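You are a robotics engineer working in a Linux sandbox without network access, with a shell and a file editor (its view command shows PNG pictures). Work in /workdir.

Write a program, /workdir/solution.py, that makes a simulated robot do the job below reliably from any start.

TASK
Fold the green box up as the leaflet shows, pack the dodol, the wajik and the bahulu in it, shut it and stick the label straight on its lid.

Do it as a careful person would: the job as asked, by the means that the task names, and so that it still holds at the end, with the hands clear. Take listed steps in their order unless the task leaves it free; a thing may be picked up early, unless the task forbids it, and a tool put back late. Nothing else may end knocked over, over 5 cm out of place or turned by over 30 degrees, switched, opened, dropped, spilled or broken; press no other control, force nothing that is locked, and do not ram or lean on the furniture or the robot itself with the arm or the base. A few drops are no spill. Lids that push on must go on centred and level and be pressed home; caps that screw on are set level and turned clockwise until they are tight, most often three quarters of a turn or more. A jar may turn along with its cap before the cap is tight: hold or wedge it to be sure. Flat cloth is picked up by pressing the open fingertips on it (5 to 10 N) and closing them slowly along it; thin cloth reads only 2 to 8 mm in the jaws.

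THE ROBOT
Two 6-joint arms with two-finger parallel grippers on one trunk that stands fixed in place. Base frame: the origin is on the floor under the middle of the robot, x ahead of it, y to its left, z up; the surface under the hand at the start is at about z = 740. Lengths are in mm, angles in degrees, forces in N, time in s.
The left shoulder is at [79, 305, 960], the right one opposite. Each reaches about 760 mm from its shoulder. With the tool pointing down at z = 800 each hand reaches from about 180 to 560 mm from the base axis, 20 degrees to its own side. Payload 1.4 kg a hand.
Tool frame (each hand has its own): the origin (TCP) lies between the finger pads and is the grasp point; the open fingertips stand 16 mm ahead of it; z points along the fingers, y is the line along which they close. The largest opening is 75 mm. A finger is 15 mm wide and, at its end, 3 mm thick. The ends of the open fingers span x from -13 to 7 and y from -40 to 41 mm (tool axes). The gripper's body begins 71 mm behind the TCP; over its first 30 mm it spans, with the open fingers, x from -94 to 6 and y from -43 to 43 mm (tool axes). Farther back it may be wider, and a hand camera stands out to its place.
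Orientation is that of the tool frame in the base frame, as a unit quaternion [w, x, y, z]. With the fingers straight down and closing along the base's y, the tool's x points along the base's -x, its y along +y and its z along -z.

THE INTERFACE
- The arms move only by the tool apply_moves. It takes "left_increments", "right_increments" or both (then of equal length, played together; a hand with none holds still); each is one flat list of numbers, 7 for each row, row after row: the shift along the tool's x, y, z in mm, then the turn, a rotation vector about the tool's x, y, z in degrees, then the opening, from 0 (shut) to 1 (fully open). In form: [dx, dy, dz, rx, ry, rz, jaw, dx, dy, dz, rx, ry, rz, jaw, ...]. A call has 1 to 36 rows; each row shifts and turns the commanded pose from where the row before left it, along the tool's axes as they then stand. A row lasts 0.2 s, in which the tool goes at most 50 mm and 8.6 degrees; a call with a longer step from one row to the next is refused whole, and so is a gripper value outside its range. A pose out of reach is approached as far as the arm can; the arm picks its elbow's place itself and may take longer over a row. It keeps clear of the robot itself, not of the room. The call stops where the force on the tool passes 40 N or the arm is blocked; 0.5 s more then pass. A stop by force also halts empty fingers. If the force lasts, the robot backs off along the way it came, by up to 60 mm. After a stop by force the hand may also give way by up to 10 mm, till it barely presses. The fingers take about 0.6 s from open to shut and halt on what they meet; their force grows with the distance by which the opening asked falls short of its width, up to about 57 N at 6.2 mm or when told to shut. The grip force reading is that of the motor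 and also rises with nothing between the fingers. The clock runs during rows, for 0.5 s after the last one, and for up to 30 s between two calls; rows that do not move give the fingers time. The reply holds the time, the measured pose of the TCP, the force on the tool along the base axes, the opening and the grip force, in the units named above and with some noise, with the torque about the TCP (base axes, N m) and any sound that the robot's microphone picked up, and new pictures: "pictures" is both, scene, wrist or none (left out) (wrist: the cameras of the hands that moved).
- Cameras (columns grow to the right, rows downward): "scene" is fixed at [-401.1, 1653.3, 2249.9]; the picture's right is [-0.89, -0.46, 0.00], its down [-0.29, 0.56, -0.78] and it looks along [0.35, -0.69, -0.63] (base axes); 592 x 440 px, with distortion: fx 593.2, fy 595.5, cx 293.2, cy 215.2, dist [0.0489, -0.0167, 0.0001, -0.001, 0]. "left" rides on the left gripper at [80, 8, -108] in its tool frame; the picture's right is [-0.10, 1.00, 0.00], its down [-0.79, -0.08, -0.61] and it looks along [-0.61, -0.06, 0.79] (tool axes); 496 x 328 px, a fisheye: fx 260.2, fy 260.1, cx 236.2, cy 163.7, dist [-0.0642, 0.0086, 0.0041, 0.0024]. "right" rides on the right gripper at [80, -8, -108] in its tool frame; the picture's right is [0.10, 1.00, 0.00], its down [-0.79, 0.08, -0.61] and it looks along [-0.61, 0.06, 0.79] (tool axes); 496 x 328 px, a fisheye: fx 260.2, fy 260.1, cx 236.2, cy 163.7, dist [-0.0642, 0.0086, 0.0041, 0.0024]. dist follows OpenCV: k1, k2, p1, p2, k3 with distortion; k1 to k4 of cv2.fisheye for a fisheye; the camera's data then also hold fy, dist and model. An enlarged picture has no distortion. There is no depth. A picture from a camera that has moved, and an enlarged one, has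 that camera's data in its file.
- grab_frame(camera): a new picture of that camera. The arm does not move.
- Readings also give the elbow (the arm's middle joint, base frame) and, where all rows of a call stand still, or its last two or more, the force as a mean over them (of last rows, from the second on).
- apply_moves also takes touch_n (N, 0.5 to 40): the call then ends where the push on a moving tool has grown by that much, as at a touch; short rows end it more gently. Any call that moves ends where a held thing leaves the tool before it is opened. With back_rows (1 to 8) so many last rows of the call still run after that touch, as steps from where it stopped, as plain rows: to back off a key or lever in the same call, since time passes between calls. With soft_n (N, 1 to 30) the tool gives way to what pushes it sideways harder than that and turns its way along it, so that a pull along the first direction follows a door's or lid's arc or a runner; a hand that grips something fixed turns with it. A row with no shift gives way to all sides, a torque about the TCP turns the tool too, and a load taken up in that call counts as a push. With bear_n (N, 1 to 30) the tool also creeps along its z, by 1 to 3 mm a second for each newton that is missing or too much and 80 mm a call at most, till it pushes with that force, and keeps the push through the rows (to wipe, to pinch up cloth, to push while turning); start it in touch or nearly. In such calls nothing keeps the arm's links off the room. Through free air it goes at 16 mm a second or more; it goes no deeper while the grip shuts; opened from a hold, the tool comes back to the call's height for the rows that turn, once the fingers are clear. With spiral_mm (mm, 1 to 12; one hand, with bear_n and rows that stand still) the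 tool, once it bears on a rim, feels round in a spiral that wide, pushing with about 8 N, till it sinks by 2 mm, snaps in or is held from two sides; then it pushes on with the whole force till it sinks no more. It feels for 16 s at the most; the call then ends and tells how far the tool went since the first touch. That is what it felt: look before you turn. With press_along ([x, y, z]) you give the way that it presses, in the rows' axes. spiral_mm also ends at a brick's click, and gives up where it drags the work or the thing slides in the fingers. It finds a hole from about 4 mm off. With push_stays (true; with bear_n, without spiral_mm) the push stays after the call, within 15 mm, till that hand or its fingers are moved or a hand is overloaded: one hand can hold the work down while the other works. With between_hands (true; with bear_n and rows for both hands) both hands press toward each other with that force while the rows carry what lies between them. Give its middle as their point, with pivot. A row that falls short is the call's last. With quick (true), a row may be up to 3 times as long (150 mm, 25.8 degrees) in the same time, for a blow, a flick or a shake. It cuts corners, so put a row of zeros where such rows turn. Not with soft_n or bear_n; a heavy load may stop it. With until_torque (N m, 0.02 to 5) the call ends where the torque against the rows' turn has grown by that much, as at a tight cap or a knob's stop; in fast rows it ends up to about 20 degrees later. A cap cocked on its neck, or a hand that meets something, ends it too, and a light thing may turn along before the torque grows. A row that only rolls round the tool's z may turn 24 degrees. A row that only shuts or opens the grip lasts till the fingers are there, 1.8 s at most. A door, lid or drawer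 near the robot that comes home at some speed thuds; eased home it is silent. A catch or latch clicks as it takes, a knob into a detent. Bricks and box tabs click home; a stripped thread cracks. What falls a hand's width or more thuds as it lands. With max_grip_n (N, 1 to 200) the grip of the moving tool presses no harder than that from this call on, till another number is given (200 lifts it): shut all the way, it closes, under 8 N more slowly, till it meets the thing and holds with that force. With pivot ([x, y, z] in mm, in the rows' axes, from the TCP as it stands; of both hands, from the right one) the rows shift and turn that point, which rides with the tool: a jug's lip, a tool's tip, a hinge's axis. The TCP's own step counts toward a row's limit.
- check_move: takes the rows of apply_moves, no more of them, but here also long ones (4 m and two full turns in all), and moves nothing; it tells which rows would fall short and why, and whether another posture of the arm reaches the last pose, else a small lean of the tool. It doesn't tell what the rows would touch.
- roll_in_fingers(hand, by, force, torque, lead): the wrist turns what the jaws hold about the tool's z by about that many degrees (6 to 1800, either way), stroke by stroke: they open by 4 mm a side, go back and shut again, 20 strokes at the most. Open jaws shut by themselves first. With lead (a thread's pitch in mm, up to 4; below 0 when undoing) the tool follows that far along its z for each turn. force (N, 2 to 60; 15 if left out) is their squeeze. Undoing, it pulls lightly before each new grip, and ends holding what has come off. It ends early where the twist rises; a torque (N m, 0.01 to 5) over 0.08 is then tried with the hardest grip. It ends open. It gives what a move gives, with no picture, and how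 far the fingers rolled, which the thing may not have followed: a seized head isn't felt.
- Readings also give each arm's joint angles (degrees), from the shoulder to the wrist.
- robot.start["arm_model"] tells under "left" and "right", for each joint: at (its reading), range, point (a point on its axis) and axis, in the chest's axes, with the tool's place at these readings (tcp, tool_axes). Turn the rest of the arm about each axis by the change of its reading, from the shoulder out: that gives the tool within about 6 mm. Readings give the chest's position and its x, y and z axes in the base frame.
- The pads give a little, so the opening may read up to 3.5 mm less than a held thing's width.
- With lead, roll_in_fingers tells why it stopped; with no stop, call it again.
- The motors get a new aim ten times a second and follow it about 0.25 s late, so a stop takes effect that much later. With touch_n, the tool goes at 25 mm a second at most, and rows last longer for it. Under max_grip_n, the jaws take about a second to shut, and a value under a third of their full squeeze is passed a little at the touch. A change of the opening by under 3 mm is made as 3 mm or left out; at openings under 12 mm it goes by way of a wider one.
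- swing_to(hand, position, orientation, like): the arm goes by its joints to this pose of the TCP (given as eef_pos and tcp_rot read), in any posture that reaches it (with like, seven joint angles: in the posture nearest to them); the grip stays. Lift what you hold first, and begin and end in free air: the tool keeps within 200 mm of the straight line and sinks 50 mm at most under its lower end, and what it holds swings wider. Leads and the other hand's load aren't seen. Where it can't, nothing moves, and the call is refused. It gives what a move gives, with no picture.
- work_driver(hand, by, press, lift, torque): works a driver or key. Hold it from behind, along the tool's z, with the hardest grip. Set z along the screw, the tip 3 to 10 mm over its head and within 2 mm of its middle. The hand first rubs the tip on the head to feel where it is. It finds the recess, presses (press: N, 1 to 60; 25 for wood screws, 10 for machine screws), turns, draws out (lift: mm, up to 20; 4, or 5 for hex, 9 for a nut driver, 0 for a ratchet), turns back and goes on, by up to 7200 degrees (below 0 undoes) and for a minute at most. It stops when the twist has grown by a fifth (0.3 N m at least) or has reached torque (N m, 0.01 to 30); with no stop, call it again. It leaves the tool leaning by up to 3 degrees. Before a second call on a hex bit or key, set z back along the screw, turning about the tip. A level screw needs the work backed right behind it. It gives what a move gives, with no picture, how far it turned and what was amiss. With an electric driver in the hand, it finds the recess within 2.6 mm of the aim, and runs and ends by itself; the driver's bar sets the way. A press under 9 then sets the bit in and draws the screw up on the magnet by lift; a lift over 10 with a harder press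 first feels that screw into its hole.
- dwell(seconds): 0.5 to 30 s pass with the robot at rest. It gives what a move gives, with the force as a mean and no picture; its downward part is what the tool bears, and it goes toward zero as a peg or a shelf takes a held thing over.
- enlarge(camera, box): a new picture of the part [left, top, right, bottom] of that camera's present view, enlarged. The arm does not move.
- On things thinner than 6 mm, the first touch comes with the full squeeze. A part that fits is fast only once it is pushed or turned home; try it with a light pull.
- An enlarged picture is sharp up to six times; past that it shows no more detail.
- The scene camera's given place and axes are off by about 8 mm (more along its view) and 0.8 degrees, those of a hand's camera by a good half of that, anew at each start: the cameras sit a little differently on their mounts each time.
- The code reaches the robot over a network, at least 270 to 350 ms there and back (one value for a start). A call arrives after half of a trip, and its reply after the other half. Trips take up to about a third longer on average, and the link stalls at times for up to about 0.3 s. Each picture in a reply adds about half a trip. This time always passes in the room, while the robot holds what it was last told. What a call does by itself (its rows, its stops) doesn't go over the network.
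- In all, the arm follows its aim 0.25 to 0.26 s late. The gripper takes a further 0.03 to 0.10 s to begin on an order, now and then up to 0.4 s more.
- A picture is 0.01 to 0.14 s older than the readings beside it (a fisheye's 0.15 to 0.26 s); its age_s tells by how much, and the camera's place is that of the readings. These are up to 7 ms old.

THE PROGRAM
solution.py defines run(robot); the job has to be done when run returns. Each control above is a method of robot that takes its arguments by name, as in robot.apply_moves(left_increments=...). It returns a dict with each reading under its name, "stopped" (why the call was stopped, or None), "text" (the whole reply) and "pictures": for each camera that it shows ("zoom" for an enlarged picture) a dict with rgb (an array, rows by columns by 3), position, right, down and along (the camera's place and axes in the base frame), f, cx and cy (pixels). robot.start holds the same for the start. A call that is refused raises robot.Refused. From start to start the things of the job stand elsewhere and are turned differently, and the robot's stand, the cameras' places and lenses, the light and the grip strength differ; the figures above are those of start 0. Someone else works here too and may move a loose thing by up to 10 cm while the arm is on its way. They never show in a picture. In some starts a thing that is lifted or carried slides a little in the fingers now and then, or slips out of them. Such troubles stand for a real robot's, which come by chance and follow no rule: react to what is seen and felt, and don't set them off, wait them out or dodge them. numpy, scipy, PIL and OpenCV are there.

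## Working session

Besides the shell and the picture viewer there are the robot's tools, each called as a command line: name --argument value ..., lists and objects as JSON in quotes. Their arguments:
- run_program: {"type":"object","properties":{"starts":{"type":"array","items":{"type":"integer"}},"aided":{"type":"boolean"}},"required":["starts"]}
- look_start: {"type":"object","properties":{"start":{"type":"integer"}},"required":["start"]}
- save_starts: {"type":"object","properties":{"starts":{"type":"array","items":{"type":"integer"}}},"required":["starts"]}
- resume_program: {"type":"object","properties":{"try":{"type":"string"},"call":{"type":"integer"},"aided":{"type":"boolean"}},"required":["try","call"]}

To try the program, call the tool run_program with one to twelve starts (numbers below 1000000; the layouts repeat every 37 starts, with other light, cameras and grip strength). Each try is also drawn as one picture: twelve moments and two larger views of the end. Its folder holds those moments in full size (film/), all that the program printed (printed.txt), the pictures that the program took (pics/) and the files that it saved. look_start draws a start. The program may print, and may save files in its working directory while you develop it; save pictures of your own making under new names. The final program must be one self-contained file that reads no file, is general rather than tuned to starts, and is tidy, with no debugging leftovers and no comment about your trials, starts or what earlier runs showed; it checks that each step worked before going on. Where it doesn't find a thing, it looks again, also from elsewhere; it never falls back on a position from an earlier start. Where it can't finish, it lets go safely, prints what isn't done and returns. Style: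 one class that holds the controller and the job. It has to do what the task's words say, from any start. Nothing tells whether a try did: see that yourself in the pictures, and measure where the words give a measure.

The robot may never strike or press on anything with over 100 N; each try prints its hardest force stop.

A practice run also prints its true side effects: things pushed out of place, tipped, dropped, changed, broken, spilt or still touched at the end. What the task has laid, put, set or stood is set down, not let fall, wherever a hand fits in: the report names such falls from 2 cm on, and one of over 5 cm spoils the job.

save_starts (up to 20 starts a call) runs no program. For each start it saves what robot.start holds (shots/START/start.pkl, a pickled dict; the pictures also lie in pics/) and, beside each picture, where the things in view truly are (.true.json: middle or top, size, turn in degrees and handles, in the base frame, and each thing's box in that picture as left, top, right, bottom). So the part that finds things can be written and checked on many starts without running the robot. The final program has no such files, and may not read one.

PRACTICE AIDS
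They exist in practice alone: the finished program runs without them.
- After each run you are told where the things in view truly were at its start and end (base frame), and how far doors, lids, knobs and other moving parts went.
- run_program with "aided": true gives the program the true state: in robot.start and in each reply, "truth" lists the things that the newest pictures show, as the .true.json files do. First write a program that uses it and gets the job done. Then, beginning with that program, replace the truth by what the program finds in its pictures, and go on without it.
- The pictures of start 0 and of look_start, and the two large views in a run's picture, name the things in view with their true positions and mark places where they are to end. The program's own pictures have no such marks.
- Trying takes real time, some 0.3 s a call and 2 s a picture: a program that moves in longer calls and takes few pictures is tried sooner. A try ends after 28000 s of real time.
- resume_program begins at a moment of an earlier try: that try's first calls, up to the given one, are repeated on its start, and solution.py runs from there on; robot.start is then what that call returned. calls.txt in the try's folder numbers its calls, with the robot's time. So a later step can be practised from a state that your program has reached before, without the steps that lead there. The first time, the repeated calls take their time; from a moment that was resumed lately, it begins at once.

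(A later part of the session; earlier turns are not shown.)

```bash
cd /workdir && cat > lib0.py <<'E'
import numpy as np, pickle, cv2
from scipy.spatial.transform import Rotation as Rot
np.set_printoptions(precision=1,suppress=True,linewidth=200)
H=('left','right')
DOWN=np.diag([-1.,1,-1])
def rot(ax,deg):
    ax={'x':(1,0,0),'y':(0,1,0),'z':(0,0,1)}.get(ax,ax) if isinstance(ax,str) else ax
    ax=np.array(ax,float); return Rot.from_rotvec(ax/np.linalg.norm(ax)*np.radians(deg)).as_matrix()
def T(R=np.eye(3),p=(0,0,0)):
    M=np.eye(4); M[:3,:3]=R; M[:3,3]=p; return M
def inv(M): return T(M[:3,:3].T,-M[:3,:3].T@M[:3,3])
def rv(R): return np.degrees(Rot.from_matrix(R).as_rotvec())
def pose(r,h):
    q=r[h+'_tcp_rot']; return T(Rot.from_quat([q[1],q[2],q[3],q[0]]).as_matrix(),r[h+'_eef_pos'])
J=[0,1,3,4,5,6]
class Kin:
    def __init__(s,m,chest=(0,0,960)):
        s.at=np.array(m['at'])[J]; s.rng=np.array(m['range'])[J]; s.pt=np.array(m['point'])[J]+chest
        a=np.array(m['axis'])[J]; s.ax=a/np.linalg.norm(a,axis=1)[:,None]
        s.T0=T(Rot.from_matrix(np.array(m['tool_axes']).T).as_matrix(),np.array(m['tcp'])+chest)
    def fk(s,q,jac=False):
        M=np.eye(4); A=[];P=[]
        Rs=Rot.from_rotvec(s.ax*np.radians(np.asarray(q)-s.at)[:,None]).as_matrix()
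        for i in range(6):
            A.append(M[:3,:3]@s.ax[i]); P.append(M[:3,:3]@s.pt[i]+M[:3,3])
            M=M@T(Rs[i],s.pt[i]-Rs[i]@s.pt[i])
        M=M@s.T0
        if not jac: return M
        A=np.array(A);P=np.array(P)
        return M,np.vstack([np.cross(A,M[:3,3]-P).T,A.T]),P
    def ik(s,G,q):
        q=np.array(q,float); W=np.array([1,1,1,200,200,200.])
        for k in range(60):
            M,Jc,_=s.fk(q,True)
            e=np.r_[G[:3,3]-M[:3,3],np.radians(rv(G[:3,:3]@M[:3,:3].T))]*W
            if np.linalg.norm(e)<0.02: break
            Jw=Jc*W[:,None]
            d=np.degrees(np.linalg.solve(Jw.T@Jw+25*np.eye(6),Jw.T@e)); d*=min(1,25/max(1e-9,abs(d).max()))
            q=np.clip(q+d,s.rng[:,0],s.rng[:,1])
        return q,np.linalg.norm(e)
class Bot:
    def __init__(s,robot):
        s.robot=robot; s.r=robot.start; s.log=[]; s.truth={}
        am=robot.start.get('arm_model') or pickle.load(open('/workdir/shots/0/start.pkl','rb'))['arm_model']
        s.kin={h:Kin(am[h]) for h in H}
        s.cmd={h:pose(s.r,h) for h in H}; s.jaw={h:s.r[h+'_grip_width']/75 for h in H}
        s.note(s.r)
    def note(s,r):
        if 'left_eef_pos' in r: s.r=r
        for t in r.get('truth',[]): s.truth[t['name']]=t
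        s.log.append(dict({k:v for k,v in r.items() if k!='text'},cmd={h:s.cmd[h].copy() for h in H}))
        return r
    def q(s,h): return np.array(s.r[h+'_joint angles'])[J]
    def at(s,h): return pose(s.r,h)
    def rows(s,h,goals,step=30,turn=8):
        C=s.cmd[h]; out=[];poses=[]
        for G in goals:
            d=G[:3,3]-C[:3,3]; w=rv(C[:3,:3].T@G[:3,:3])
            n=max(1,int(np.ceil(max(np.linalg.norm(d)/step,np.linalg.norm(w)/turn)-1e-6)))
            C0=C
            for k in range(1,n+1):
                N=T(C0[:3,:3]@Rot.from_rotvec(np.radians(w)*k/n).as_matrix(),C0[:3,3]+d*k/n)
                D=inv(C)@N; out.append(np.r_[D[:3,3],rv(D[:3,:3]),s.jaw[h]]); poses.append(N); C=N
        return out,poses
    def move(s,step=30,turn=8,hold=0,**kw):
        g={h:kw.pop(h) for h in H if h in kw}
        R={h:s.rows(h,[v] if isinstance(v,np.ndarray) else v,step,turn) for h,v in g.items()}
        n=max(len(v[0]) for v in R.values())+hold
        for h,(a,b) in R.items():
            while len(a)<n: a.append(np.r_[np.zeros(6),s.jaw[h]]); b.append(b[-1])
        pics=kw.pop('pictures',None)
        for i in range(0,n,36):
            k=dict(kw)
            if pics and i+36>=n: k['pictures']=pics
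            r=s.robot.apply_moves(**{h+'_increments':[float(x) for x in np.ravel(R[h][0][i:i+36])] for h in R},**k)
            for h in R:
                s.cmd[h]=R[h][1][i:i+36][-1].copy()
                if r['stopped']:
                    P=R[h][1][i:i+36]; p=pose(r,h)[:3,3]
                    s.cmd[h]=min(P,key=lambda M:np.linalg.norm(M[:3,3]-p)).copy()
            s.note(r)
            if r['stopped']: print('  STOP',r['stopped'][:150]); break
        return r
    def go(s,n=2,**kw):
        g={h:kw.pop(h) for h in H if h in kw}
        r=s.move(**g,**kw)
        for k in range(n):
            c={}
            for h,G in g.items():
                G=G if isinstance(G,np.ndarray) else G[-1]
                M=s.at(h); c[h]=T(G[:3,:3]@M[:3,:3].T@s.cmd[h][:3,:3],s.cmd[h][:3,3]+G[:3,3]-M[:3,3])
            r=s.move(**c)
        return r
    def grab(s,c): return s.note(s.robot.grab_frame(camera=c))
    def zoom(s,c,box): return s.note(s.robot.enlarge(camera=c,box=[int(x) for x in box]))
    def save(s): pickle.dump(s.log,open('log.pkl','wb'))
    def show(s,tag,h):
        M=s.at(h); print(tag,h[0],s.r['t'],M[:3,3],'cmd-',s.cmd[h][:3,3]-M[:3,3],rv(s.cmd[h][:3,:3]@M[:3,:3].T),'F',s.r[h+'_wrist_force'],'q',s.q(h),s.r[h+'_grip_width'])
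def project(c,P):
    d=np.asarray(P,float)-c['position']; X=np.stack([d@c['right'],d@c['down'],d@c['along']],-1)
    k=c.get('dist'); r=np.hypot(X[...,0],X[...,1])+1e-9
    if c.get('model')=='fisheye':
        t=np.arctan2(r,X[...,2]); t2=t*t; sc=t*(1+t2*(k[0]+t2*(k[1]+t2*(k[2]+t2*k[3]))))/r
        x,y=X[...,0]*sc,X[...,1]*sc
    else:
        x,y=X[...,0]/X[...,2],X[...,1]/X[...,2]
        if k is not None:
            r2=x*x+y*y; g=1+r2*(k[0]+r2*(k[1]+r2*k[4]))
            x,y=x*g+2*k[2]*x*y+k[3]*(r2+2*x*x),y*g+k[2]*(r2+2*y*y)+2*k[3]*x*y
    return np.stack([c['f']*x+c['cx'],c.get('fy',c['f'])*y+c['cy']],-1)
E
cat > e1.py <<'E'
def run(robot):
    b=Bot(robot); sc=robot.start['pictures']['scene']
    t=b.truth['green box']; B=T(rot('z',t['yaw']),t['centre'])
    def zoomat(p,w):
        u=project(sc,p); h=w*.375
        u=np.clip(u,[w/2,h],[591-w/2,439-h])
        b.zoom('scene',[u[0]-w/2,u[1]-h,u[0]+w/2,u[1]+h])
    b.move(left=T(DOWN,(300,380,1000)),right=T(DOWN,(300,-330,1000)))
    b.grab('scene')
    for x,y in((-150,0),(0,-40),(150,0),(0,180)): zoomat((B@[x,y,0,1])[:3],150)
    for h,park in(('right',(300,-330,1000)),('left',(300,380,1000))):
        sg=1 if h=='right' else -1
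        for (x,y,z,yaw,ty,tx) in [(300,-20,950,0,0,0),(380,-20,930,0,20,0),(420,-60,900,0,38,0),(330,-100,880,40,20,0),(330,-100,880,90,20,0),(330,-100,880,90,-20,0),(330,20,860,60,0,25),(330,20,860,60,0,-25),(330,0,860,-20,0,0),(330,0,800,0,0,0),(330,0,800,45,0,0),(330,0,800,90,0,0),(330,0,800,130,0,0),(450,0,850,130,20,0),(250,0,850,20,10,0),(300,-20,950,0,0,0)]:
            G=T(rot('z',sg*yaw)@rot('y',ty)@rot('x',sg*tx)@DOWN,(x,sg*y,z))
            q,e=b.kin[h].ik(G,b.q(h))
            if e>1: print('skip',h,x,y,z,yaw,ty,q); continue
            b.move(**{h:G},hold=2,pictures='both'); b.show('',h)
            M=b.kin[h].fk(b.q(h)); print('   fk err',M[:3,3]-b.at(h)[:3,3],rv(M[:3,:3]@b.at(h)[:3,:3].T))
        b.move(**{h:T(DOWN,park)})
    b.save()
E
cat lib0.py e1.py > solution.py
```

```text
(no output)
```

run_program --starts '[9]' --aided true

```text
start 9: the program ran to its end; ended at 96 s after 36 calls; force stops 0; side effects: none; picture: runs/005_start9/film.png
truly, at the start (base frame, mm): green box middle [311.0, 24.0, 741.0], turned -86.0 degrees; dodol middle [483.0, 202.0, 749.0], turned -97.0 degrees; green box inside top [315.0, 25.0, 743.0], turned -86.0 degrees; wajik middle [446.0, 346.0, 749.0], turned 127.0 degrees; bahulu middle [280.0, 440.0, 749.0], turned -47.0 degrees; label middle [361.0, -349.0, 815.0], turned -69.0 degrees; green box right front ear middle [234.0, -99.0, 741.0], turned to -0.0 degrees (shut 90.0, open 0.0); green box right outer wall middle [319.0, -105.0, 741.0], turned to -0.0 degrees (shut 90.0, open 0.0); green box front wall middle [226.0, 19.0, 741.0], turned to 0.0 degrees (shut 90.0, open 0.0); green box right wall top middle [321.0, -140.0, 741.0], turned to 0.0 degrees (shut 90.0, open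 0.0); green box left inner wall middle [299.0, 223.0, 741.0], turned to 0.0 degrees (shut 90.0, open 0.0); green box right inner wall middle [323.0, -174.0, 741.0], turned to 0.0 degrees (shut 90.0, open 0.0); green box right back ear middle [402.0, -89.0, 741.0], turned to 0.0 degrees (shut 90.0, open 0.0); green box left wall top middle [301.0, 189.0, 741.0], turned to 0.0 degrees (shut 90.0, open 0.0); green box back wall middle [396.0, 30.0, 741.0], turned to -0.0 degrees (shut 90.0, open 0.0); green box left outer wall middle [303.0, 154.0, 741.0], turned to -0.0 degrees (shut 90.0, open 0.0)
truly, at the end (base frame, mm): green box middle [311.0, 24.0, 741.0], turned -86.0 degrees; dodol middle [483.0, 202.0, 749.0], turned -97.0 degrees; green box inside top [315.0, 25.0, 743.0], turned -86.0 degrees; wajik middle [446.0, 346.0, 749.0], turned 127.0 degrees; bahulu middle [280.0, 440.0, 749.0], turned -47.0 degrees; label middle [361.0, -349.0, 815.0], turned -69.0 degrees; label feeder middle [401.0, -333.0, 777.0], turned -69.0 degrees; green box left inner wall middle [299.0, 223.0, 741.0], turned to 0.0 degrees (shut 90.0, open 0.0); green box right inner wall middle [323.0, -174.0, 741.0], turned to 0.0 degrees (shut 90.0, open 0.0); green box left wall top middle [301.0, 189.0, 741.0], turned to 0.0 degrees (shut 90.0, open 0.0); green box right wall top middle [321.0, -140.0, 741.0], turned to 0.0 degrees (shut 90.0, open 0.0); green box left outer wall middle [303.0, 154.0, 741.0], turned to -0.0 degrees (shut 90.0, open 0.0); green box right outer wall middle [319.0, -105.0, 741.0], turned to -0.0 degrees (shut 90.0, open 0.0); green box right front ear middle [234.0, -99.0, 741.0], turned to -0.0 degrees (shut 90.0, open 0.0); green box left back ear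 middle [388.0, 148.0, 741.0], turned to 0.0 degrees (shut 90.0, open 0.0); green box left front ear middle [220.0, 138.0, 741.0], turned to -0.0 degrees (shut 90.0, open 0.0)
truly, parts that move: green box right front ear turns from 90 (shut) to 0 (open) degrees: -0 at the start, -0 to -0 on the way, -0 at the end; green box right outer wall turns from 90 (shut) to 0 (open) degrees: -0 at the start, -0 to -0 on the way, -0 at the end; green box front wall turns from 90 (shut) to 0 (open) degrees: 0 at the start, 0 to 0 on the way, 0 at the end; green box right wall top turns from 90 (shut) to 0 (open) degrees: 0 at the start, 0 to 0 on the way, 0 at the end; green box left inner wall turns from 90 (shut) to 0 (open) degrees: 0 at the start, 0 to 0 on the way, 0 at the end; green box right inner wall turns from 90 (shut) to 0 (open) degrees: 0 at the start, 0 to 0 on the way, 0 at the end; green box right back ear turns from 90 (shut) to 0 (open) degrees: 0 at the start, 0 to 0 on the way, 0 at the end; green box left wall top turns from 90 (shut) to 0 (open) degrees: 0 at the start, 0 to 0 on the way, 0 at the end
  20.6 949.6] cmd- [ 2.3 -0.6  0.4] [ 0.5 -0.3  0.2] F [-0.5, 1.0, -1.3] q [44.5 28.  76.5 75.4 89.4 44.3] 75.0
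   fk err [-0.1  0.3  0.3] [-0.  0.  0.]
skip left 380 -20 930 0 20 [33.8 60.9 27.  86.3 79.  32.3]
skip left 420 -60 900 0 38 [25.7 67.8 27.  80.7 74.3 21.2]
 l 57.1 [327.3  96.9 881.8] cmd- [ 2.7  3.1 -1.8] [ 0.7  0.4 -0.5] F [-1.3, 1.7, -0.2] q [37.7 45.8 69.4 84.1 90.4 -1.9] 75.0
   fk err [-0.2 -0.1 -0. ] [ 0.1  0.  -0.1]
 l 60.2 [329.1 101.6 876.4] cmd- [ 0.9 -1.6  3.6] [-0.6 -0.9 -0.9] F [-0.3, -1.5, -0.1] q [ 47.5  38.7  83.1  74.4 102.8 -39.9] 75.0
   fk err [ 0.2 -0.3  0.2] [-0.1 -0.   0. ]
 l 62.9 [328.1 100.6 877.5] cmd- [ 1.9 -0.6  2.5] [-1.  -0.8 -0.3] F [1.1, -2.1, 0.6] q [ 34.7  13.4 112.5  43.5  74.1 -53.5] 75.0
   fk err [-0.1 -0.3  0. ] [-0.1 -0.1 -0.1]
 l 65.7 [336.8 -21.5 869.6] cmd- [-6.8  1.5 -9.6] [1.  1.4 0.1] F [0.4, 0.3, 0.5] q [ 42.2  55.1  52.2  79.2  66.5 -19.6] 75.0
   fk err [-0.5 -0.3 -0.3] [ 0.  0. -0.]
 l 68.7 [330.9 -19.4 861.7] cmd- [-0.9 -0.6 -1.7] [ 0.4 -0.4  0.1] F [0.7, 0.2, 0.9] q [ 59.3  45.8  71.1  62.7 114.4  -1. ] 75.0
   fk err [-0.7  0.1 -0.4] [ 0.1  0.1 -0.1]
 l 72.5 [328.9   2.5 854.6] cmd- [ 1.1 -2.5  5.4] [-1.3 -0.6  0.8] F [2.0, -1.4, 0.3] q [42.6 38.3 82.2 60.8 90.6 61.9] 75.0
   fk err [-0.3  0.1 -0.2] [ 0.  -0.   0.1]
 l 74.7 [332.    1.7 806.8] cmd- [-2.  -1.7 -6.8] [ 0.1  0.5 -0.7] F [0.6, -1.2, -0.3] q [43.4 43.7 84.2 51.6 90.3 44.1] 75.0
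   fk err [ 0.4 -0.3  0.2] [-0.  -0.1  0. ]
 l 77.5 [331.7   0.6 802.4] cmd- [-1.7 -0.6 -2.4] [ 0.3  0.6 -1. ] F [-1.1, 0.1, -0.2] q [47.5 46.9 79.5 53.  90.2  3.4] 75.0
   fk err [-0.2  0.   0.2] [-0.1  0.1 -0.1]
 l 80.4 [328.4   4.9 794.5] cmd- [ 1.6 -4.9  5.5] [-1.1 -0.6 -0.6] F [1.4, -1.0, -0.6] q [ 51.6  46.3  83.   52.1  90.1 -37.7] 75.0
   fk err [-0.   0.2 -0.2] [0.  0.1 0.1]
 l 83.0 [329.4   4.2 795.6] cmd- [ 0.6 -4.2  4.4] [-1.  -0.6 -0.9] F [1.1, -1.5, -0.6] q [ 53.8  41.2  91.8  48.2  90.1 -75.3] 75.0
   fk err [ 0.1  0.  -0.1] [ 0.  0. -0.]
 l 85.6 [452.7  -8.  859. ] cmd- [-2.7  8.  -9. ] [ 1.7  0.6 -0.3] F [-0.2, -1.1, 0.8] q [ 49.1  61.3  45.   75.3 109.2 -80.1] 75.0
   fk err [0.3 0.2 0.1] [ 0.  -0.1 -0. ]
 l 90.1 [252.1   3.9 845.8] cmd- [-2.1 -3.9  4.2] [-1.1 -0.4  0.1] F [1.6, -0.4, -0.9] q [51.1 40.5 83.3 65.8 85.2 30.8] 75.0
   fk err [ 0.3 -0.3  0.3] [-0.1 -0.   0.1]
 l 92.5 [298.4  16.4 943.9] cmd- [1.6 3.6 6.1] [ 0.1 -1.1  0.7] F [0.2, -1.4, -1.0] q [44.8 29.9 75.2 75.7 89.1 44.1] 75.0
   fk err [-0.1  0.1 -0.2] [ 0.   0.1 -0. ]
```

```bash
cd /workdir; d=$(ls -d runs/* | tail -1); ls $d $d/pics | head -30; cat $d/printed.txt | cut -c1-200 | head -40
```

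```text
runs/005_start9:
calls.txt
film
film.png
log.pkl
pics
printed.txt
solution.py

runs/005_start9/pics:
000_left.json
000_left.png
000_right.json
000_right.png
000_scene.json
000_scene.png
002_scene.json
002_scene.png
003_zoom.json
003_zoom.png
004_zoom.json
004_zoom.png
005_zoom.json
005_zoom.png
006_zoom.json
006_zoom.png
007_right.json
007_right.png
007_scene.json
007_scene.png
 r 8.8 [298.9 -18.8 949.3] cmd- [ 1.1 -1.2  0.7] [-1.  -0.  -0.3] F [-2.4, -1.8, -1.0] q [44.6 28.  76.5 74.8 89.3 44.2] 75.0
   fk err [-0.2  0.1  0.2] [-0.  -0.   0.1]
skip right 380 -20 930 0 20 [33.8 60.9 27.  86.2 79.  32.3]
skip right 420 -60 900 0 38 [25.7 67.8 27.  80.7 74.3 21.2]
 r 11.7 [328.2 -97.1 882.9] cmd- [ 1.8 -2.9 -2.9] [-0.9  0.7  0.3] F [-1.4, -0.9, -0.1] q [37.6 45.5 69.5 83.9 90.4 -2.1] 75.0
   fk err [-0.1  0.  -0.1] [0.1 0.1 0. ]
 r 14.7 [ 328.5 -101.1  876.3] cmd- [1.5 1.1 3.7] [ 0.5 -0.9  0.6] F [1.2, 1.2, -0.3] q [ 47.6  38.6  83.4  74.3 102.8 -40. ] 75.0
   fk err [-0.2 -0.6 -0.1] [-0.1  0.1 -0.1]
 r 17.4 [329.9 -99.3 879.3] cmd- [ 0.1 -0.7  0.7] [ 1.  -0.6  0.3] F [0.8, 1.0, 0.0] q [ 34.7  13.6 111.8  43.9  74.1 -53.4] 75.0
   fk err [-0.3  0.1 -0. ] [0.1 0.  0. ]
 r 20.2 [333.   21.4 864.4] cmd- [-3.  -1.4 -4.4] [-0.7  1.4 -0.1] F [-1.5, -1.6, -0.5] q [ 42.5  54.4  54.5  77.6  66.7 -19.3] 75.0
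   fk err [-0.  -0.1  0.4] [0. 0. 0.]
 r 23.2 [329.2  18.1 855.7] cmd- [0.8 1.9 4.3] [ 0.8 -1.2 -0.3] F [0.5, 1.6, 0.2] q [ 59.4  47.1  70.4  63.4 114.5  -1. ] 75.0
   fk err [-0.1  0.1 -0.2] [-0.1 -0.1  0. ]
 r 27.1 [327.1  -1.3 855.1] cmd- [2.9 1.3 4.9] [ 1.1 -0.8 -0.8] F [1.0, 1.8, -0.7] q [42.8 38.3 82.1 60.9 90.4 62. ] 75.0
   fk err [ 0.1  0.1 -0.2] [-0.  -0.1  0. ]
 r 29.3 [333.1   0.8 806.7] cmd- [-3.1 -0.8 -6.7] [-0.5  0.6  0.8] F [-0.1, 0.1, 1.0] q [43.5 43.9 83.8 51.5 90.1 44.3] 75.0
   fk err [0.  0.3 0.4] [ 0.  -0.1 -0. ]
 r 32.1 [330.4   1.  803.5] cmd- [-0.4 -1.  -3.5] [-0.4  0.3  0.7] F [-0.9, -1.1, 0.0] q [47.7 47.  79.1 53.4 90.1  3.4] 75.0
   fk err [ 0.1 -0.3 -0. ] [-0.1 -0.1 -0. ]
 r 34.9 [328.3  -1.9 794.2] cmd- [1.7 1.9 5.8] [ 1.1 -0.8  0.6] F [-0.5, 0.4, -0.7] q [ 51.8  46.8  82.   52.6  90.  -37.6] 75.0
   fk err [ 0.3 -0.2  0.4] [0.  0.1 0. ]
 r 37.5 [329.   -3.1 795.6] cmd- [1.  3.1 4.4] [ 0.9 -0.8  0.6] F [0.2, 0.5, 0.0] q [ 53.9  41.2  91.6  48.3  89.9 -75.5] 75.0
   fk err [0.1 0.4 0.5] [ 0.1 -0.1 -0. ]
 r 40.0 [447.5   2.3 851.6] cmd- [ 2.5 -2.3 -1.6] [-1.4  0.3  0.4] F [-2.3, -2.2, -0.6] q [ 49.1  59.3  50.5  72.3 109.  -80. ] 75.0
   fk err [ 0.1 -0.1 -0. ] [ 0.1 -0.   0. ]
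 r 44.5 [250.8  -0.9 846.9] cmd- [-0.8  0.9  3.1] [ 0.8 -0.5 -0.6] F [1.7, 1.5, -0.2] q [51.5 40.7 82.8 66.  85.  30.6] 75.0
   fk err [ 0.1  0.  -0.2] [ 0.   0.  -0.1]
 r 46.9 [299.4 -19.3 942. ] cmd- [ 0.6 -0.7  8. ] [ 0.3 -1.1 -0.6] F [0.4, -0.5, -0.8] q [44.5 30.  75.4 75.7 89.5 43.9] 75.0
   fk err [ 0.5 -0.1  0. ] [-0.1 -0.   0. ]
 l 54.3 [297.7  20.6 949.6] cmd- [ 2.3 -0.6  0.4] [ 0.5 -0.3  0.2] F [-0.5, 1.0, -1.3] q [44.5 28.  76.5 75.4 89.4 44.3] 75.0
   fk err [-0.1  0.3  0.3] [-0.  0.  0.]
skip left 380 -20 930 0 20 [33.8 60.9 27.  86.3 79.  32.3]
skip left 420 -60 900 0 38 [25.7 67.8 27.  80.7 74.3 21.2]
 l 57.1 [327.3  96.9 881.8] cmd- [ 2.7  3.1 -1.8] [ 0.7  0.4 -0.5] F [-1.3, 1.7, -0.2] q [37.7 45.8 69.4 84.1 90.4 -1.9] 75.0
   fk err [-0.2 -0.1 -0. ] [ 0.1  0.  -0.1]
 l 60.2 [329.1 101.6 876.4] cmd- [ 0.9 -1.6  3.6] [-0.6 -0.9 -0.9] F [-0.3, -1.5, -0.1] q [ 47.5  38.7  83.1  74.4 102.8 -39.9] 75.0
   fk err [ 0.2 -0.3  0.2] [-0.1 -0.   0. ]
 l 62.9 [328.1 100.6 877.5] cmd- [ 1.9 -0.6  2.5] [-1.  -0.8 -0.3] F [1.1, -2.1, 0.6] q [ 34.7  13.4 112.5  43.5  74.1 -53.5] 75.0
   fk err [-0.1 -0.3  0. ] [-0.1 -0.1 -0.1]
```

```bash
cd /workdir && cat > an1.py <<'E'
from lib0 import *
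L=pickle.load(open('runs/005_start9/log.pkl','rb'))
B=T(rot('z',-86),(311,24,743))
S=2.5
xs=np.arange(-260,260,1/S); ys=np.arange(300,-140,-1/S)
X,Y=np.meshgrid(xs,ys); P=(np.stack([X,Y,0*X,1+0*X],-1)@B.T)[...,:3]
out=np.zeros(X.shape+(3,),np.uint8); best=np.full(X.shape,1e9)
for e in L:
    c=e['pictures'].get('zoom')
    if c is None: continue
    u=project(c,P).astype(np.float32); im=cv2.remap(c['rgb'],u[...,0],u[...,1],cv2.INTER_CUBIC)
    d=np.maximum(abs(u[...,0]-296)/296,abs(u[...,1]-222)/222); m=(d<best)&(d<1); out[m]=im[m]; best[m]=d[m]
for x in range(-250,251,50):
    cv2.putText(out,str(x),(int((x+260)*S)-10,12),0,.4,(255,0,0)); cv2.line(out,(int((x+260)*S),14),(int((x+260)*S),24),(255,0,0))
for y in range(-100,300,50):
    cv2.putText(out,str(y),(12,int((300-y)*S)+4),0,.4,(255,0,0)); cv2.line(out,(0,int((300-y)*S)),(10,int((300-y)*S)),(255,0,0))
cv2.imwrite('v/a.png',out[...,::-1])
E
python3 an1.py
```

```text
(no output)
```

View /workdir/v/a.png

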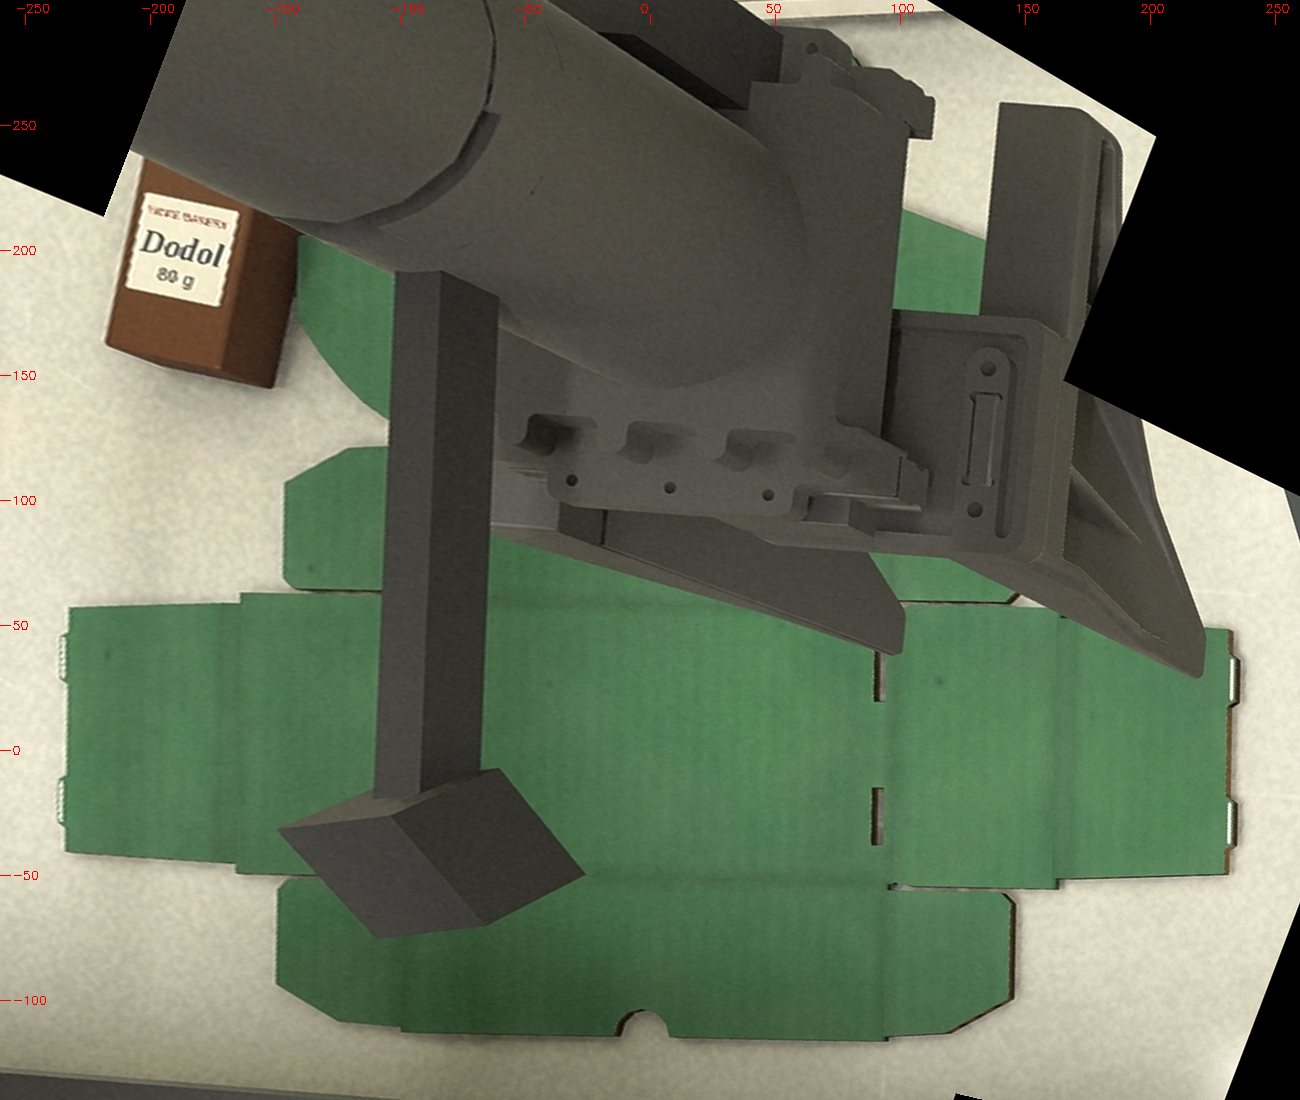

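```bash
cd /workdir && cat > an2.py <<'E'
from lib0 import *
import json
from scipy.optimize import least_squares
# half outline (x>=0), from front notch round to tuck flap
half=[(0,-106.5),(5.5,-108),(9.5,-112),(11,-117),(97,-117),(97,-115),(122,-114),(147,-100),(147,-62),(143,-58),(97,-57),(97,-55.5),(164.5,-55.5),(164.5,-51.5),(232,-49),(232,49),(164.5,51.5),(164.5,55.5),(97,55.5),(97,57),(143,58),(147,62),(147,100),(122,114),(97,115),(97,117),(89,119),(110,130),(128,150),(140,175),(140,197),(89,219),(94,222),(88,265),(75,278),(0,278)]
def full(h): h=np.array(h,float); return np.vstack([h,(h[::-1]*[-1,1])[1:-1]])
d=pickle.load(open('shots/2/start.pkl','rb')); c=dict(d['pictures']['scene'])
B=T(rot('z',-57),(368,-205,743))
from scipy.ndimage import map_coordinates
def dens(poly,st=4):
    P=[];N=[]
    for a,b in zip(poly,np.roll(poly,-1,0)):
        L=np.linalg.norm(b-a); n=int(L//st)
        for k in range(n): P.append(a+(b-a)*(k+.5)/n); N.append(np.array([b[1]-a[1],a[0]-b[0]])/L)
    return np.array(P),np.array(N)
P,N=dens(full(half)); keep=P[:,1]<116; P,N=P[keep],N[keep]
g=c['rgb'].astype(float); g=(g[...,1]-g[...,0])/(g[...,1]+g[...,0]+20)
def w(x,P): return (np.c_[P,0*P[:,0],1+0*P[:,0]]@(B@T(Rot.from_rotvec(np.radians(x[:3])).as_matrix(),x[3:])).T)[:,:3]
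from scipy.optimize import minimize
x=np.zeros(6)
for s in (6,3,1.5,.7):
    G=cv2.GaussianBlur(g,(0,0),s)
    def f(x):
        a=project(c,w(x,P-N*(s*2+1)));b=project(c,w(x,P+N*(s*2+1)))
        return -(map_coordinates(G,a.T[::-1],order=1)-map_coordinates(G,b.T[::-1],order=1)).mean()*100+1e-4*(x**2).sum()
    x=minimize(f,x,method='Powell').x; print(x,f(x))
S=2.5
xs=np.arange(-260,260,1/S); ys=np.arange(300,-140,-1/S)
X,Y=np.meshgrid(xs,ys); u=project(c,w(x,np.c_[X.ravel(),Y.ravel()])).reshape(X.shape+(2,)).astype(np.float32)
out=cv2.remap(c['rgb'],u[...,0],u[...,1],cv2.INTER_CUBIC)
cv2.polylines(out,[np.int32((full(half)*[1,-1]+[260,300])*S)],True,(255,0,0),1)
for x in range(-250,251,50):
    cv2.putText(out,str(x),(int((x+260)*S)-10,12),0,.4,(255,0,0)); cv2.line(out,(int((x+260)*S),14),(int((x+260)*S),24),(255,0,0))
for y in range(-100,300,50):
    cv2.putText(out,str(y),(12,int((300-y)*S)+4),0,.4,(255,0,0)); cv2.line(out,(0,int((300-y)*S)),(10,int((300-y)*S)),(255,0,0))
cv2.imwrite('v/a.png',out[...,::-1])
E
python3 an2.py; python3 mont.py v/b.png 4 0.85 $(ls runs/005_start9/pics/*right.png | sed -n 2,13p)
```

```text
[ 0.6  0.5  0.9 -5.7 -3.1 -6.1] -9.423623596819791
[ 0.3  0.   0.7 -2.9 -5.3 -1.5] -9.749217767070782
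[ 0.1 -0.3  0.5 -0.9 -7.2  1.9] -9.828775491376186
[ 0.2 -0.3  0.5 -1.  -7.3  2. ] -8.999887380816693
```

View /workdir/v/a.png

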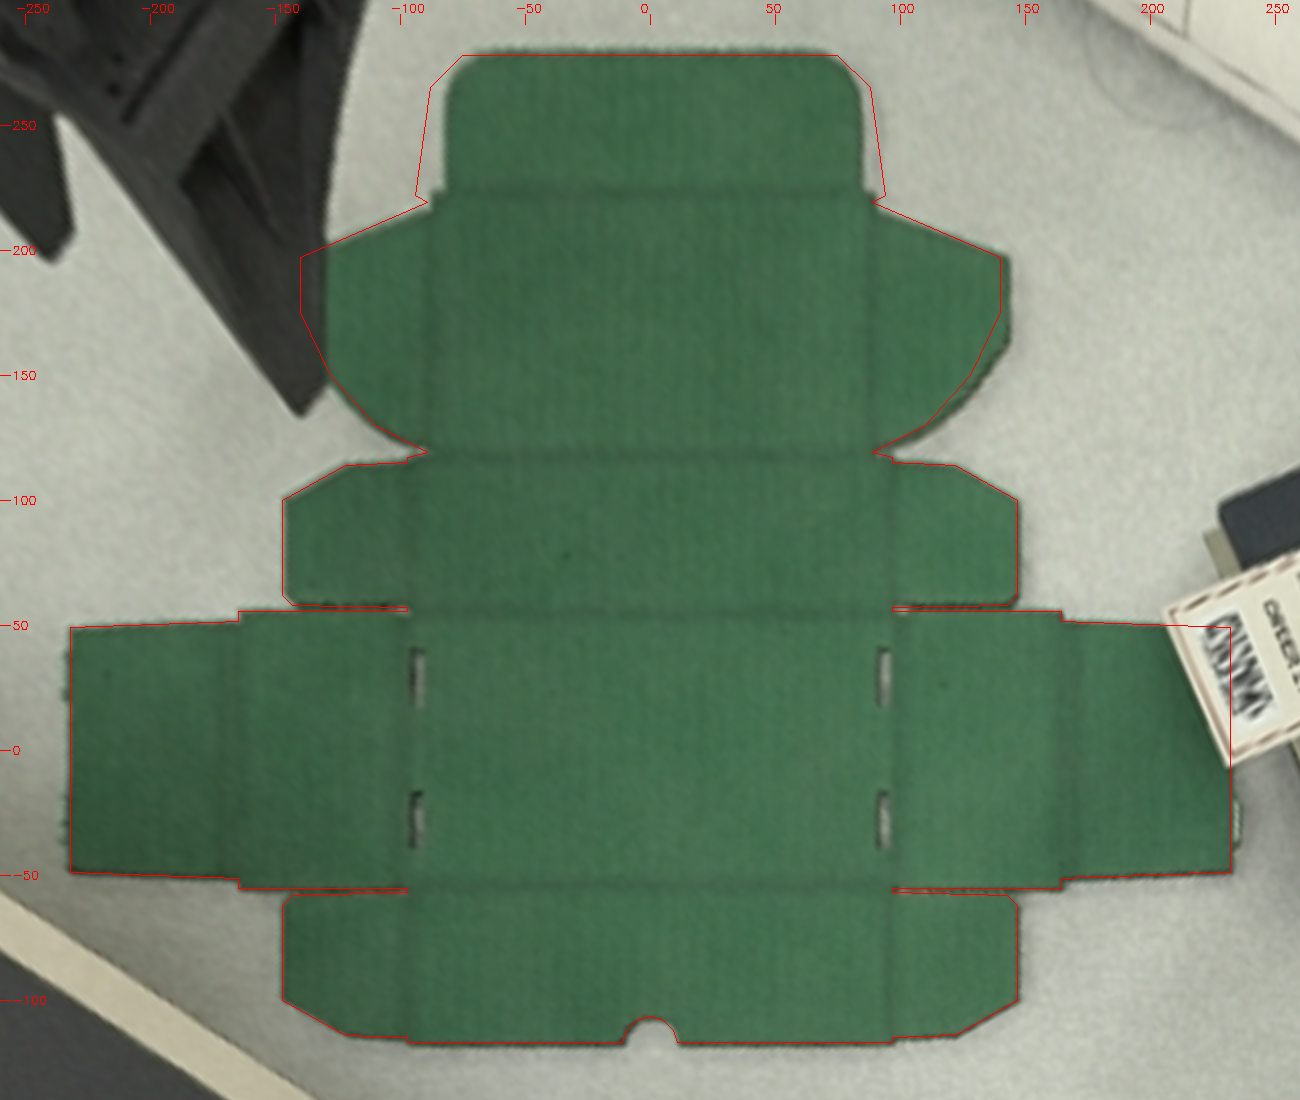

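View /workdir/v/b.png

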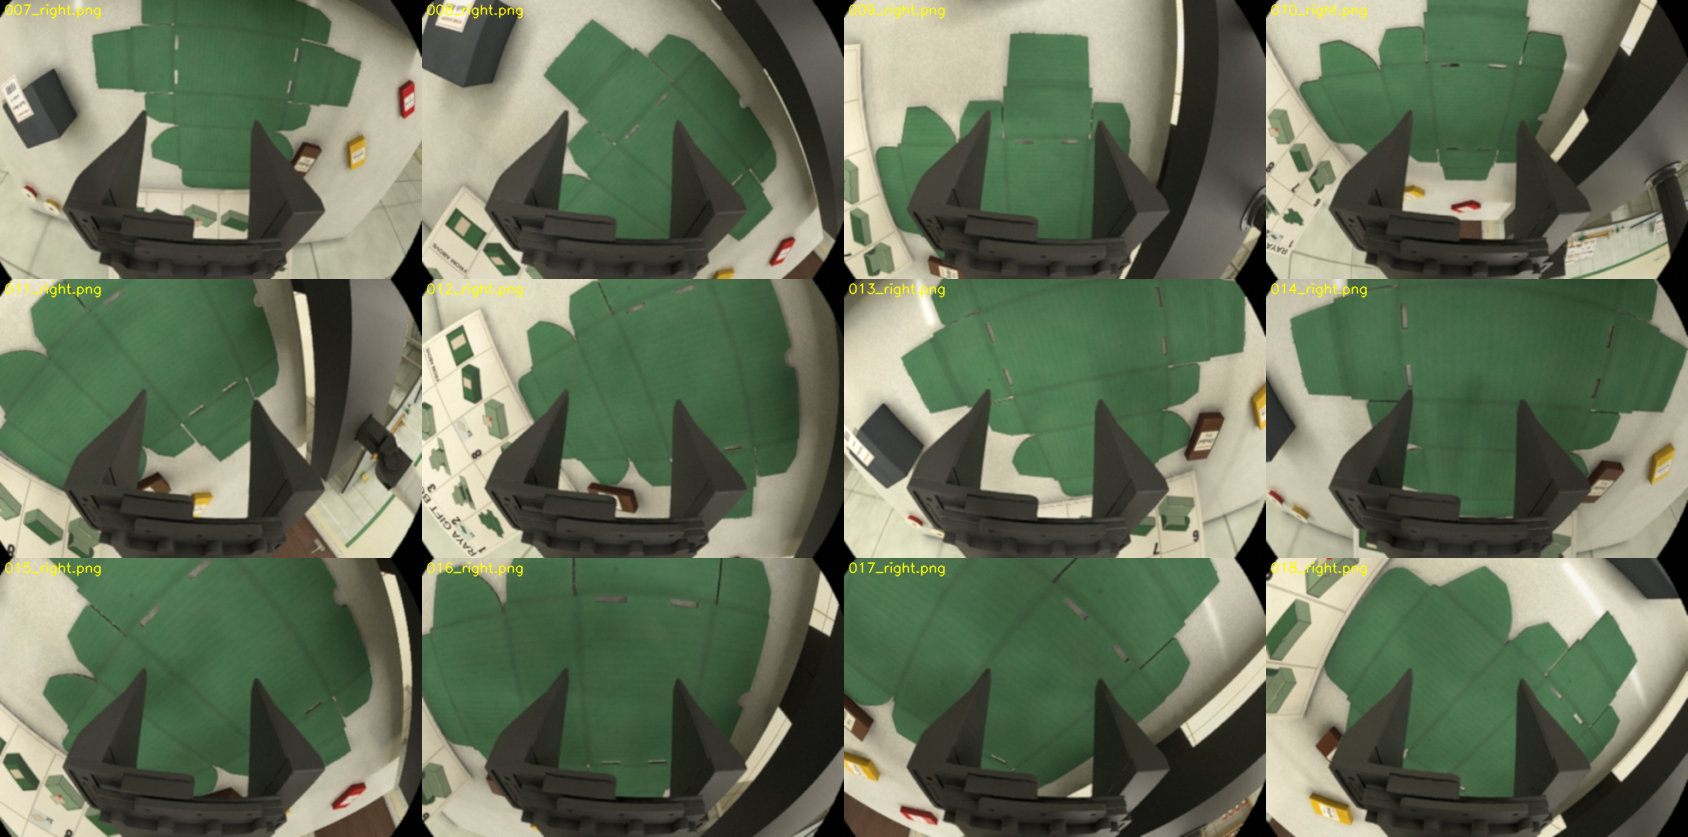

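```bash
cd /workdir && cat > vis0.py <<'E'
from lib0 import *
from scipy.ndimage import map_coordinates
from scipy.optimize import least_squares
HALF=[(0,-106.5),(7.5,-109.5),(11,-117.3),(97,-117.3),(97,-115),(122,-114),(147,-100),(147,-62),(143,-58),(97,-57),(97,-55.5),(164.5,-55.5),(164.5,-51.5),(232,-49),(232,49),(164.5,51.5),(164.5,55.5),(97,55.5),(97,57),(143,58),(147,62),(147,100),(122,114),(97,115),(97,117),(88,118),(100,123),(115,132),(130,146),(143.5,165),(143.5,197),(88,216.5),(88,223),(83.5,223),(83.5,262),(81,271),(75,277),(67,280),(0,280)]
def full(h): h=np.array(h,float); return np.vstack([h,(h[::-1]*[-1,1])[1:-1]])
def dens(poly,st=4):
    P=[];N=[];I=[]
    for i,(a,b) in enumerate(zip(poly,np.roll(poly,-1,0))):
        L=np.linalg.norm(b-a); n=int(L//st)
        for k in range(n): P.append(a+(b-a)*(k+.5)/n); N.append(np.array([b[1]-a[1],a[0]-b[0]])/L); I.append(i)
    return np.array(P),np.array(N),np.array(I)
P2,N2,I2=dens(full(HALF))
k=~((abs(abs(P2[:,1])-56.5)<2.5)&(abs(P2[:,0])<150)); P2,N2,I2=P2[k],N2[k],I2[k]
P3=np.c_[P2,0*P2[:,0]];N3=np.c_[N2,0*P2[:,0]]
def ap(M,P): return np.asarray(P)@M[:3,:3].T+M[:3,3]
def ex(x): return T(Rot.from_rotvec(np.radians(x[:3])).as_matrix(),x[3:6])
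def camT(c): return T(Rot.from_matrix(np.c_[c['right'],c['down'],c['along']]).as_matrix(),c['position'])
def local(c): return dict(c,position=np.zeros(3),right=np.array([1.,0,0]),down=np.array([0,1.,0]),along=np.array([0,0,1.]))
def match(c,M,rad,P=P3,N=N3):
    im=c['rgb'].astype(np.float32); g=cv2.GaussianBlur(im[...,1]-im[...,0],(0,0),.7); v=im.sum(2)/3
    u=project(c,ap(M,P)); t=project(c,ap(M,P+np.cross(N,[0,0,1])*.5))-u; t/=np.linalg.norm(t,axis=1)[:,None]
    n=np.c_[t[:,1],-t[:,0]]; n*=np.sign(((project(c,ap(M,P+N*.5))-u)*n).sum(1))[:,None]
    s=np.arange(-rad-3,rad+3.01,.5); U=u[:,None]+n[:,None]*s[None,:,None]
    G=map_coordinates(g,[U[...,1],U[...,0]],order=1,cval=np.nan); V=map_coordinates(v,[U[...,1],U[...,0]],order=1,cval=np.nan)
    D=(G[:,4:-8]-G[:,8:-4]); ok=(G[:,:-12]-G[:,12:]>15)&(V[:,12:]>V[:,:-12]*1.15)
    D=np.where(ok&np.isfinite(D),D,0); D0=D; D=D*np.exp(-.5*(s[6:-6]/rad)**2)
    j=np.clip(D.argmax(1),1,D.shape[1]-2); i=np.arange(len(j)); a,b,d=D0[i,j-1],D0[i,j],D0[i,j+1]
    good=(b>10)&(a>0)&(d>0); off=s[6:-6][j]+.25*np.clip((a-d)/np.minimum(a-2*b+d,-1e-6),-1,1)
    return good,u+n*off[:,None],n
def fit(c,M,rads=(25,18,12,8,5,3,2,2)):
    c=local(c)
    for rad in rads:
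        good,u,n=match(c,M,rad)
        f=lambda x:np.r_[((project(c,ap(M@ex(x),P3[good]))-u[good])*n[good]).sum(1),x[:3]*.3,x[3:]*.03]
        r=least_squares(f,np.zeros(6),loss='cauchy',f_scale=rad/5); M=M@ex(r.x)
    return M,good,r.fun[:-6],u,n
E
cat > an3.py <<'E'
from vis0 import *
L=pickle.load(open('runs/005_start9/log.pkl','rb'))
B=T(rot('z',-86),(311,24,743)); res=[]; D=[]
for k,e in enumerate(L):
    for h in H:
        c=e['pictures'].get(h)
        if c is None: continue
        C=camT(c); M,good,r,u,n=fit(c,inv(C)@B); Ct=B@inv(M)
        A=pose(e,h); At=Ct@inv(C)@A
        print(h[0],k,A[:3,3],'n',good.sum(),'mad %.2f'%np.median(abs(r)),'cam',Ct[:3,3]-C[:3,3],'rot',rv(Ct[:3,:3]@C[:3,:3].T),'rotT',rv(A[:3,:3].T@At[:3,:3]),'tcp',At[:3,3]-A[:3,3])
        D.append(dict(h=h,q=np.array(e[h+'_joint angles'])[J],A=A,C=C,Ct=Ct,good=good,u=u,n=n,c=local(c),cmd=e['cmd'][h]))
pickle.dump(D,open('cal9.pkl','wb'))
E
python3 an3.py
```

```text
l 0 [286.1 263.9 986.7] n 343 mad 0.21 cam [-5.6 10.1 -8.3] rot [-3.1 -5.4  0.4] rotT [ 3.1 -5.4 -0.3] tcp [4.3 5.  0. ]
r 0 [267.9 -47.5 956.9] n 365 mad 0.25 cam [ 2.2 -8.2 11.1] rot [-2.5  1.4  1. ] rotT [ 2.5  1.4 -1. ] tcp [ -0.6 -11.6   8.8]
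r 7 [298.9 -18.8 949.3] n 307 mad 0.24 cam [ 2.8 -7.3 10.9] rot [-2.4  1.2  1.1] rotT [ 2.3  1.2 -1. ] tcp [  0.4 -10.3   9. ]
r 8 [328.2 -97.1 882.9] n 240 mad 0.22 cam [ 6.5 -7.  12.7] rot [-1.6  1.2  1.1] rotT [ 0.8  1.9 -0.9] tcp [  3.3 -10.   11.4]
r 9 [ 328.5 -101.1  876.3] n 218 mad 0.20 cam [ 8.5 -9.  10.8] rot [-2.   1.   0.9] rotT [-0.6  2.  -1.2] tcp [  5.8 -13.6   9.8]
r 10 [329.9 -99.3 879.3] n 299 mad 0.21 cam [  5.5 -15.1   5.9] rot [-1.7  1.5  1. ] rotT [-1.7  1.7 -0.5] tcp [  1.5 -17.6   3. ]
r 11 [333.   21.4 864.4] n 201 mad 0.25 cam [  8.6 -13.1   9.1] rot [-1.9  0.9  0.9] rotT [0.2 2.2 0. ] tcp [  5.7 -16.2   6.1]
r 12 [329.2  18.1 855.7] n 250 mad 0.27 cam [  4.6 -11.2   8. ] rot [-3.   0.8  1. ] rotT [ 0.8  2.3 -2.1] tcp [  2.3 -15.4   4.7]
r 13 [327.1  -1.3 855.1] n 247 mad 0.24 cam [ 0.9 -4.7  7.1] rot [-2.8  1.6  1.2] rotT [ 3.2  0.5 -1.2] tcp [-1.6 -8.5  6.1]
r 14 [333.1   0.8 806.7] n 192 mad 0.24 cam [ 2.4 -7.4  8.5] rot [-2.9  1.4  0.8] rotT [ 2.9  1.3 -0.8] tcp [ -0.2 -11.7   6.3]
r 15 [330.4   1.  803.5] n 203 mad 0.25 cam [  4.6 -13.5   8.4] rot [-2.2  0.8  0.9] rotT [ 1.   2.1 -0.9] tcp [  2.2 -16.8   5.4]
r 16 [328.3  -1.9 794.2] n 139 mad 0.25 cam [  7.4 -13.8   8. ] rot [-2.4  0.6  1. ] rotT [-0.5  2.4 -1. ] tcp [  5.  -18.5   5. ]
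r 17 [329.   -3.1 795.6] n 118 mad 0.14 cam [  8.7 -13.    6.7] rot [-2.4  0.3  0.8] rotT [-1.8  1.6 -0.8] tcp [  7.2 -18.4   4.9]
r 18 [447.5   2.3 851.6] n 233 mad 0.24 cam [ 8.1 -6.7  7.4] rot [-1.7  1.1  1.4] rotT [-1.3  0.6 -1.9] tcp [  5.2 -11.2   7.2]
r 19 [250.8  -0.9 846.9] n 211 mad 0.25 cam [ 6.4 -8.  10.4] rot [-2.8  1.2  1.1] rotT [ 2.4  2.1 -0.7] tcp [  3.4 -12.9   8.2]
r 20 [299.4 -19.3 942. ] n 314 mad 0.25 cam [ 1.8 -5.8 10.6] rot [-2.5  1.5  1.2] rotT [ 2.5  1.5 -1.2] tcp [-1.1 -9.   8.4]
l 22 [297.7  20.6 949.6] n 290 mad 0.21 cam [-4.3 -0.7 -2.3] rot [-5.  -2.2  0.4] rotT [ 4.9 -2.2 -0.4] tcp [-0.2 -9.4  1.9]
l 23 [327.3  96.9 881.8] n 186 mad 0.20 cam [ -7.1   1.7 -18.2] rot [-5.8 -3.4  1. ] rotT [ 2.5 -6.4 -0.2] tcp [  1.1 -10.6 -12.5]
l 24 [329.1 101.6 876.4] n 194 mad 0.24 cam [ -9.1  -3.6 -17.1] rot [-6.1 -2.1  1.2] rotT [-1.4 -6.2 -1.7] tcp [ -3.6 -17.3 -12.7]
l 25 [328.1 100.6 877.5] n 247 mad 0.16 cam [ -5.  -15.1  -2.5] rot [-5.  -4.1  0. ] rotT [-3.8 -5.   1.4] tcp [  0.1 -21.3   7. ]
l 26 [336.8 -21.5 869.6] n 176 mad 0.20 cam [ -2.6  -9.2 -15.2] rot [-5.5 -3.3  0.8] rotT [-0.1 -6.1  1.9] tcp [  3.9 -17.6  -5.6]
l 27 [330.9 -19.4 861.7] n 203 mad 0.24 cam [ -3.6 -11.3 -10. ] rot [-5.  -0.9  0.6] rotT [ 1.8 -4.1 -2.5] tcp [ -1.6 -19.2  -4.1]
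l 28 [328.9   2.5 854.6] n 237 mad 0.24 cam [-6.6  1.6 -1.2] rot [-4.7 -2.4  0.1] rotT [ 5.2 -0.7 -0.1] tcp [-2.1 -7.   0.6]
l 29 [332.    1.7 806.8] n 189 mad 0.21 cam [-2.8 -0.2 -4.7] rot [-4.6 -2.5  0.6] rotT [ 4.7 -2.4 -0.6] tcp [ 1.8 -7.9 -0.3]
l 30 [331.7   0.6 802.4] n 205 mad 0.24 cam [ -1.8  -6.9 -11.3] rot [-5.1 -2.5  0.6] rotT [ 2.  -5.3 -0.7] tcp [  3.4 -15.5  -3. ]
l 31 [328.4   4.9 794.5] n 177 mad 0.21 cam [ -6.4 -12.6 -12.4] rot [-5.5 -2.1  0.6] rotT [-2.  -5.5 -0.6] tcp [ -1.6 -22.7  -4.8]
l 32 [329.4   4.2 795.6] n 156 mad 0.16 cam [-11.4 -15.3  -7.4] rot [-5.7 -1.6  0.6] rotT [-4.8 -3.4 -0.6] tcp [ -7.8 -26.5  -2.9]
l 33 [452.7  -8.  859. ] n 194 mad 0.21 cam [-12.6  -8.5  -6.4] rot [-5.5 -2.   0.2] rotT [-4.7 -3.  -2. ] tcp [ -7.9 -21.   -4.1]
l 34 [252.1   3.9 845.8] n 214 mad 0.23 cam [ -3.6  -3.3 -10.3] rot [-5.2 -1.8  0.9] rotT [ 4.4 -3.5 -0.2] tcp [  0.7 -13.2  -5.9]
l 35 [298.4  16.4 943.9] n 290 mad 0.22 cam [-5.9 -2.  -3. ] rot [-4.9 -2.1  0.1] rotT [ 4.9 -2.2 -0. ] tcp [ -1.8 -11.1   1.1]
```

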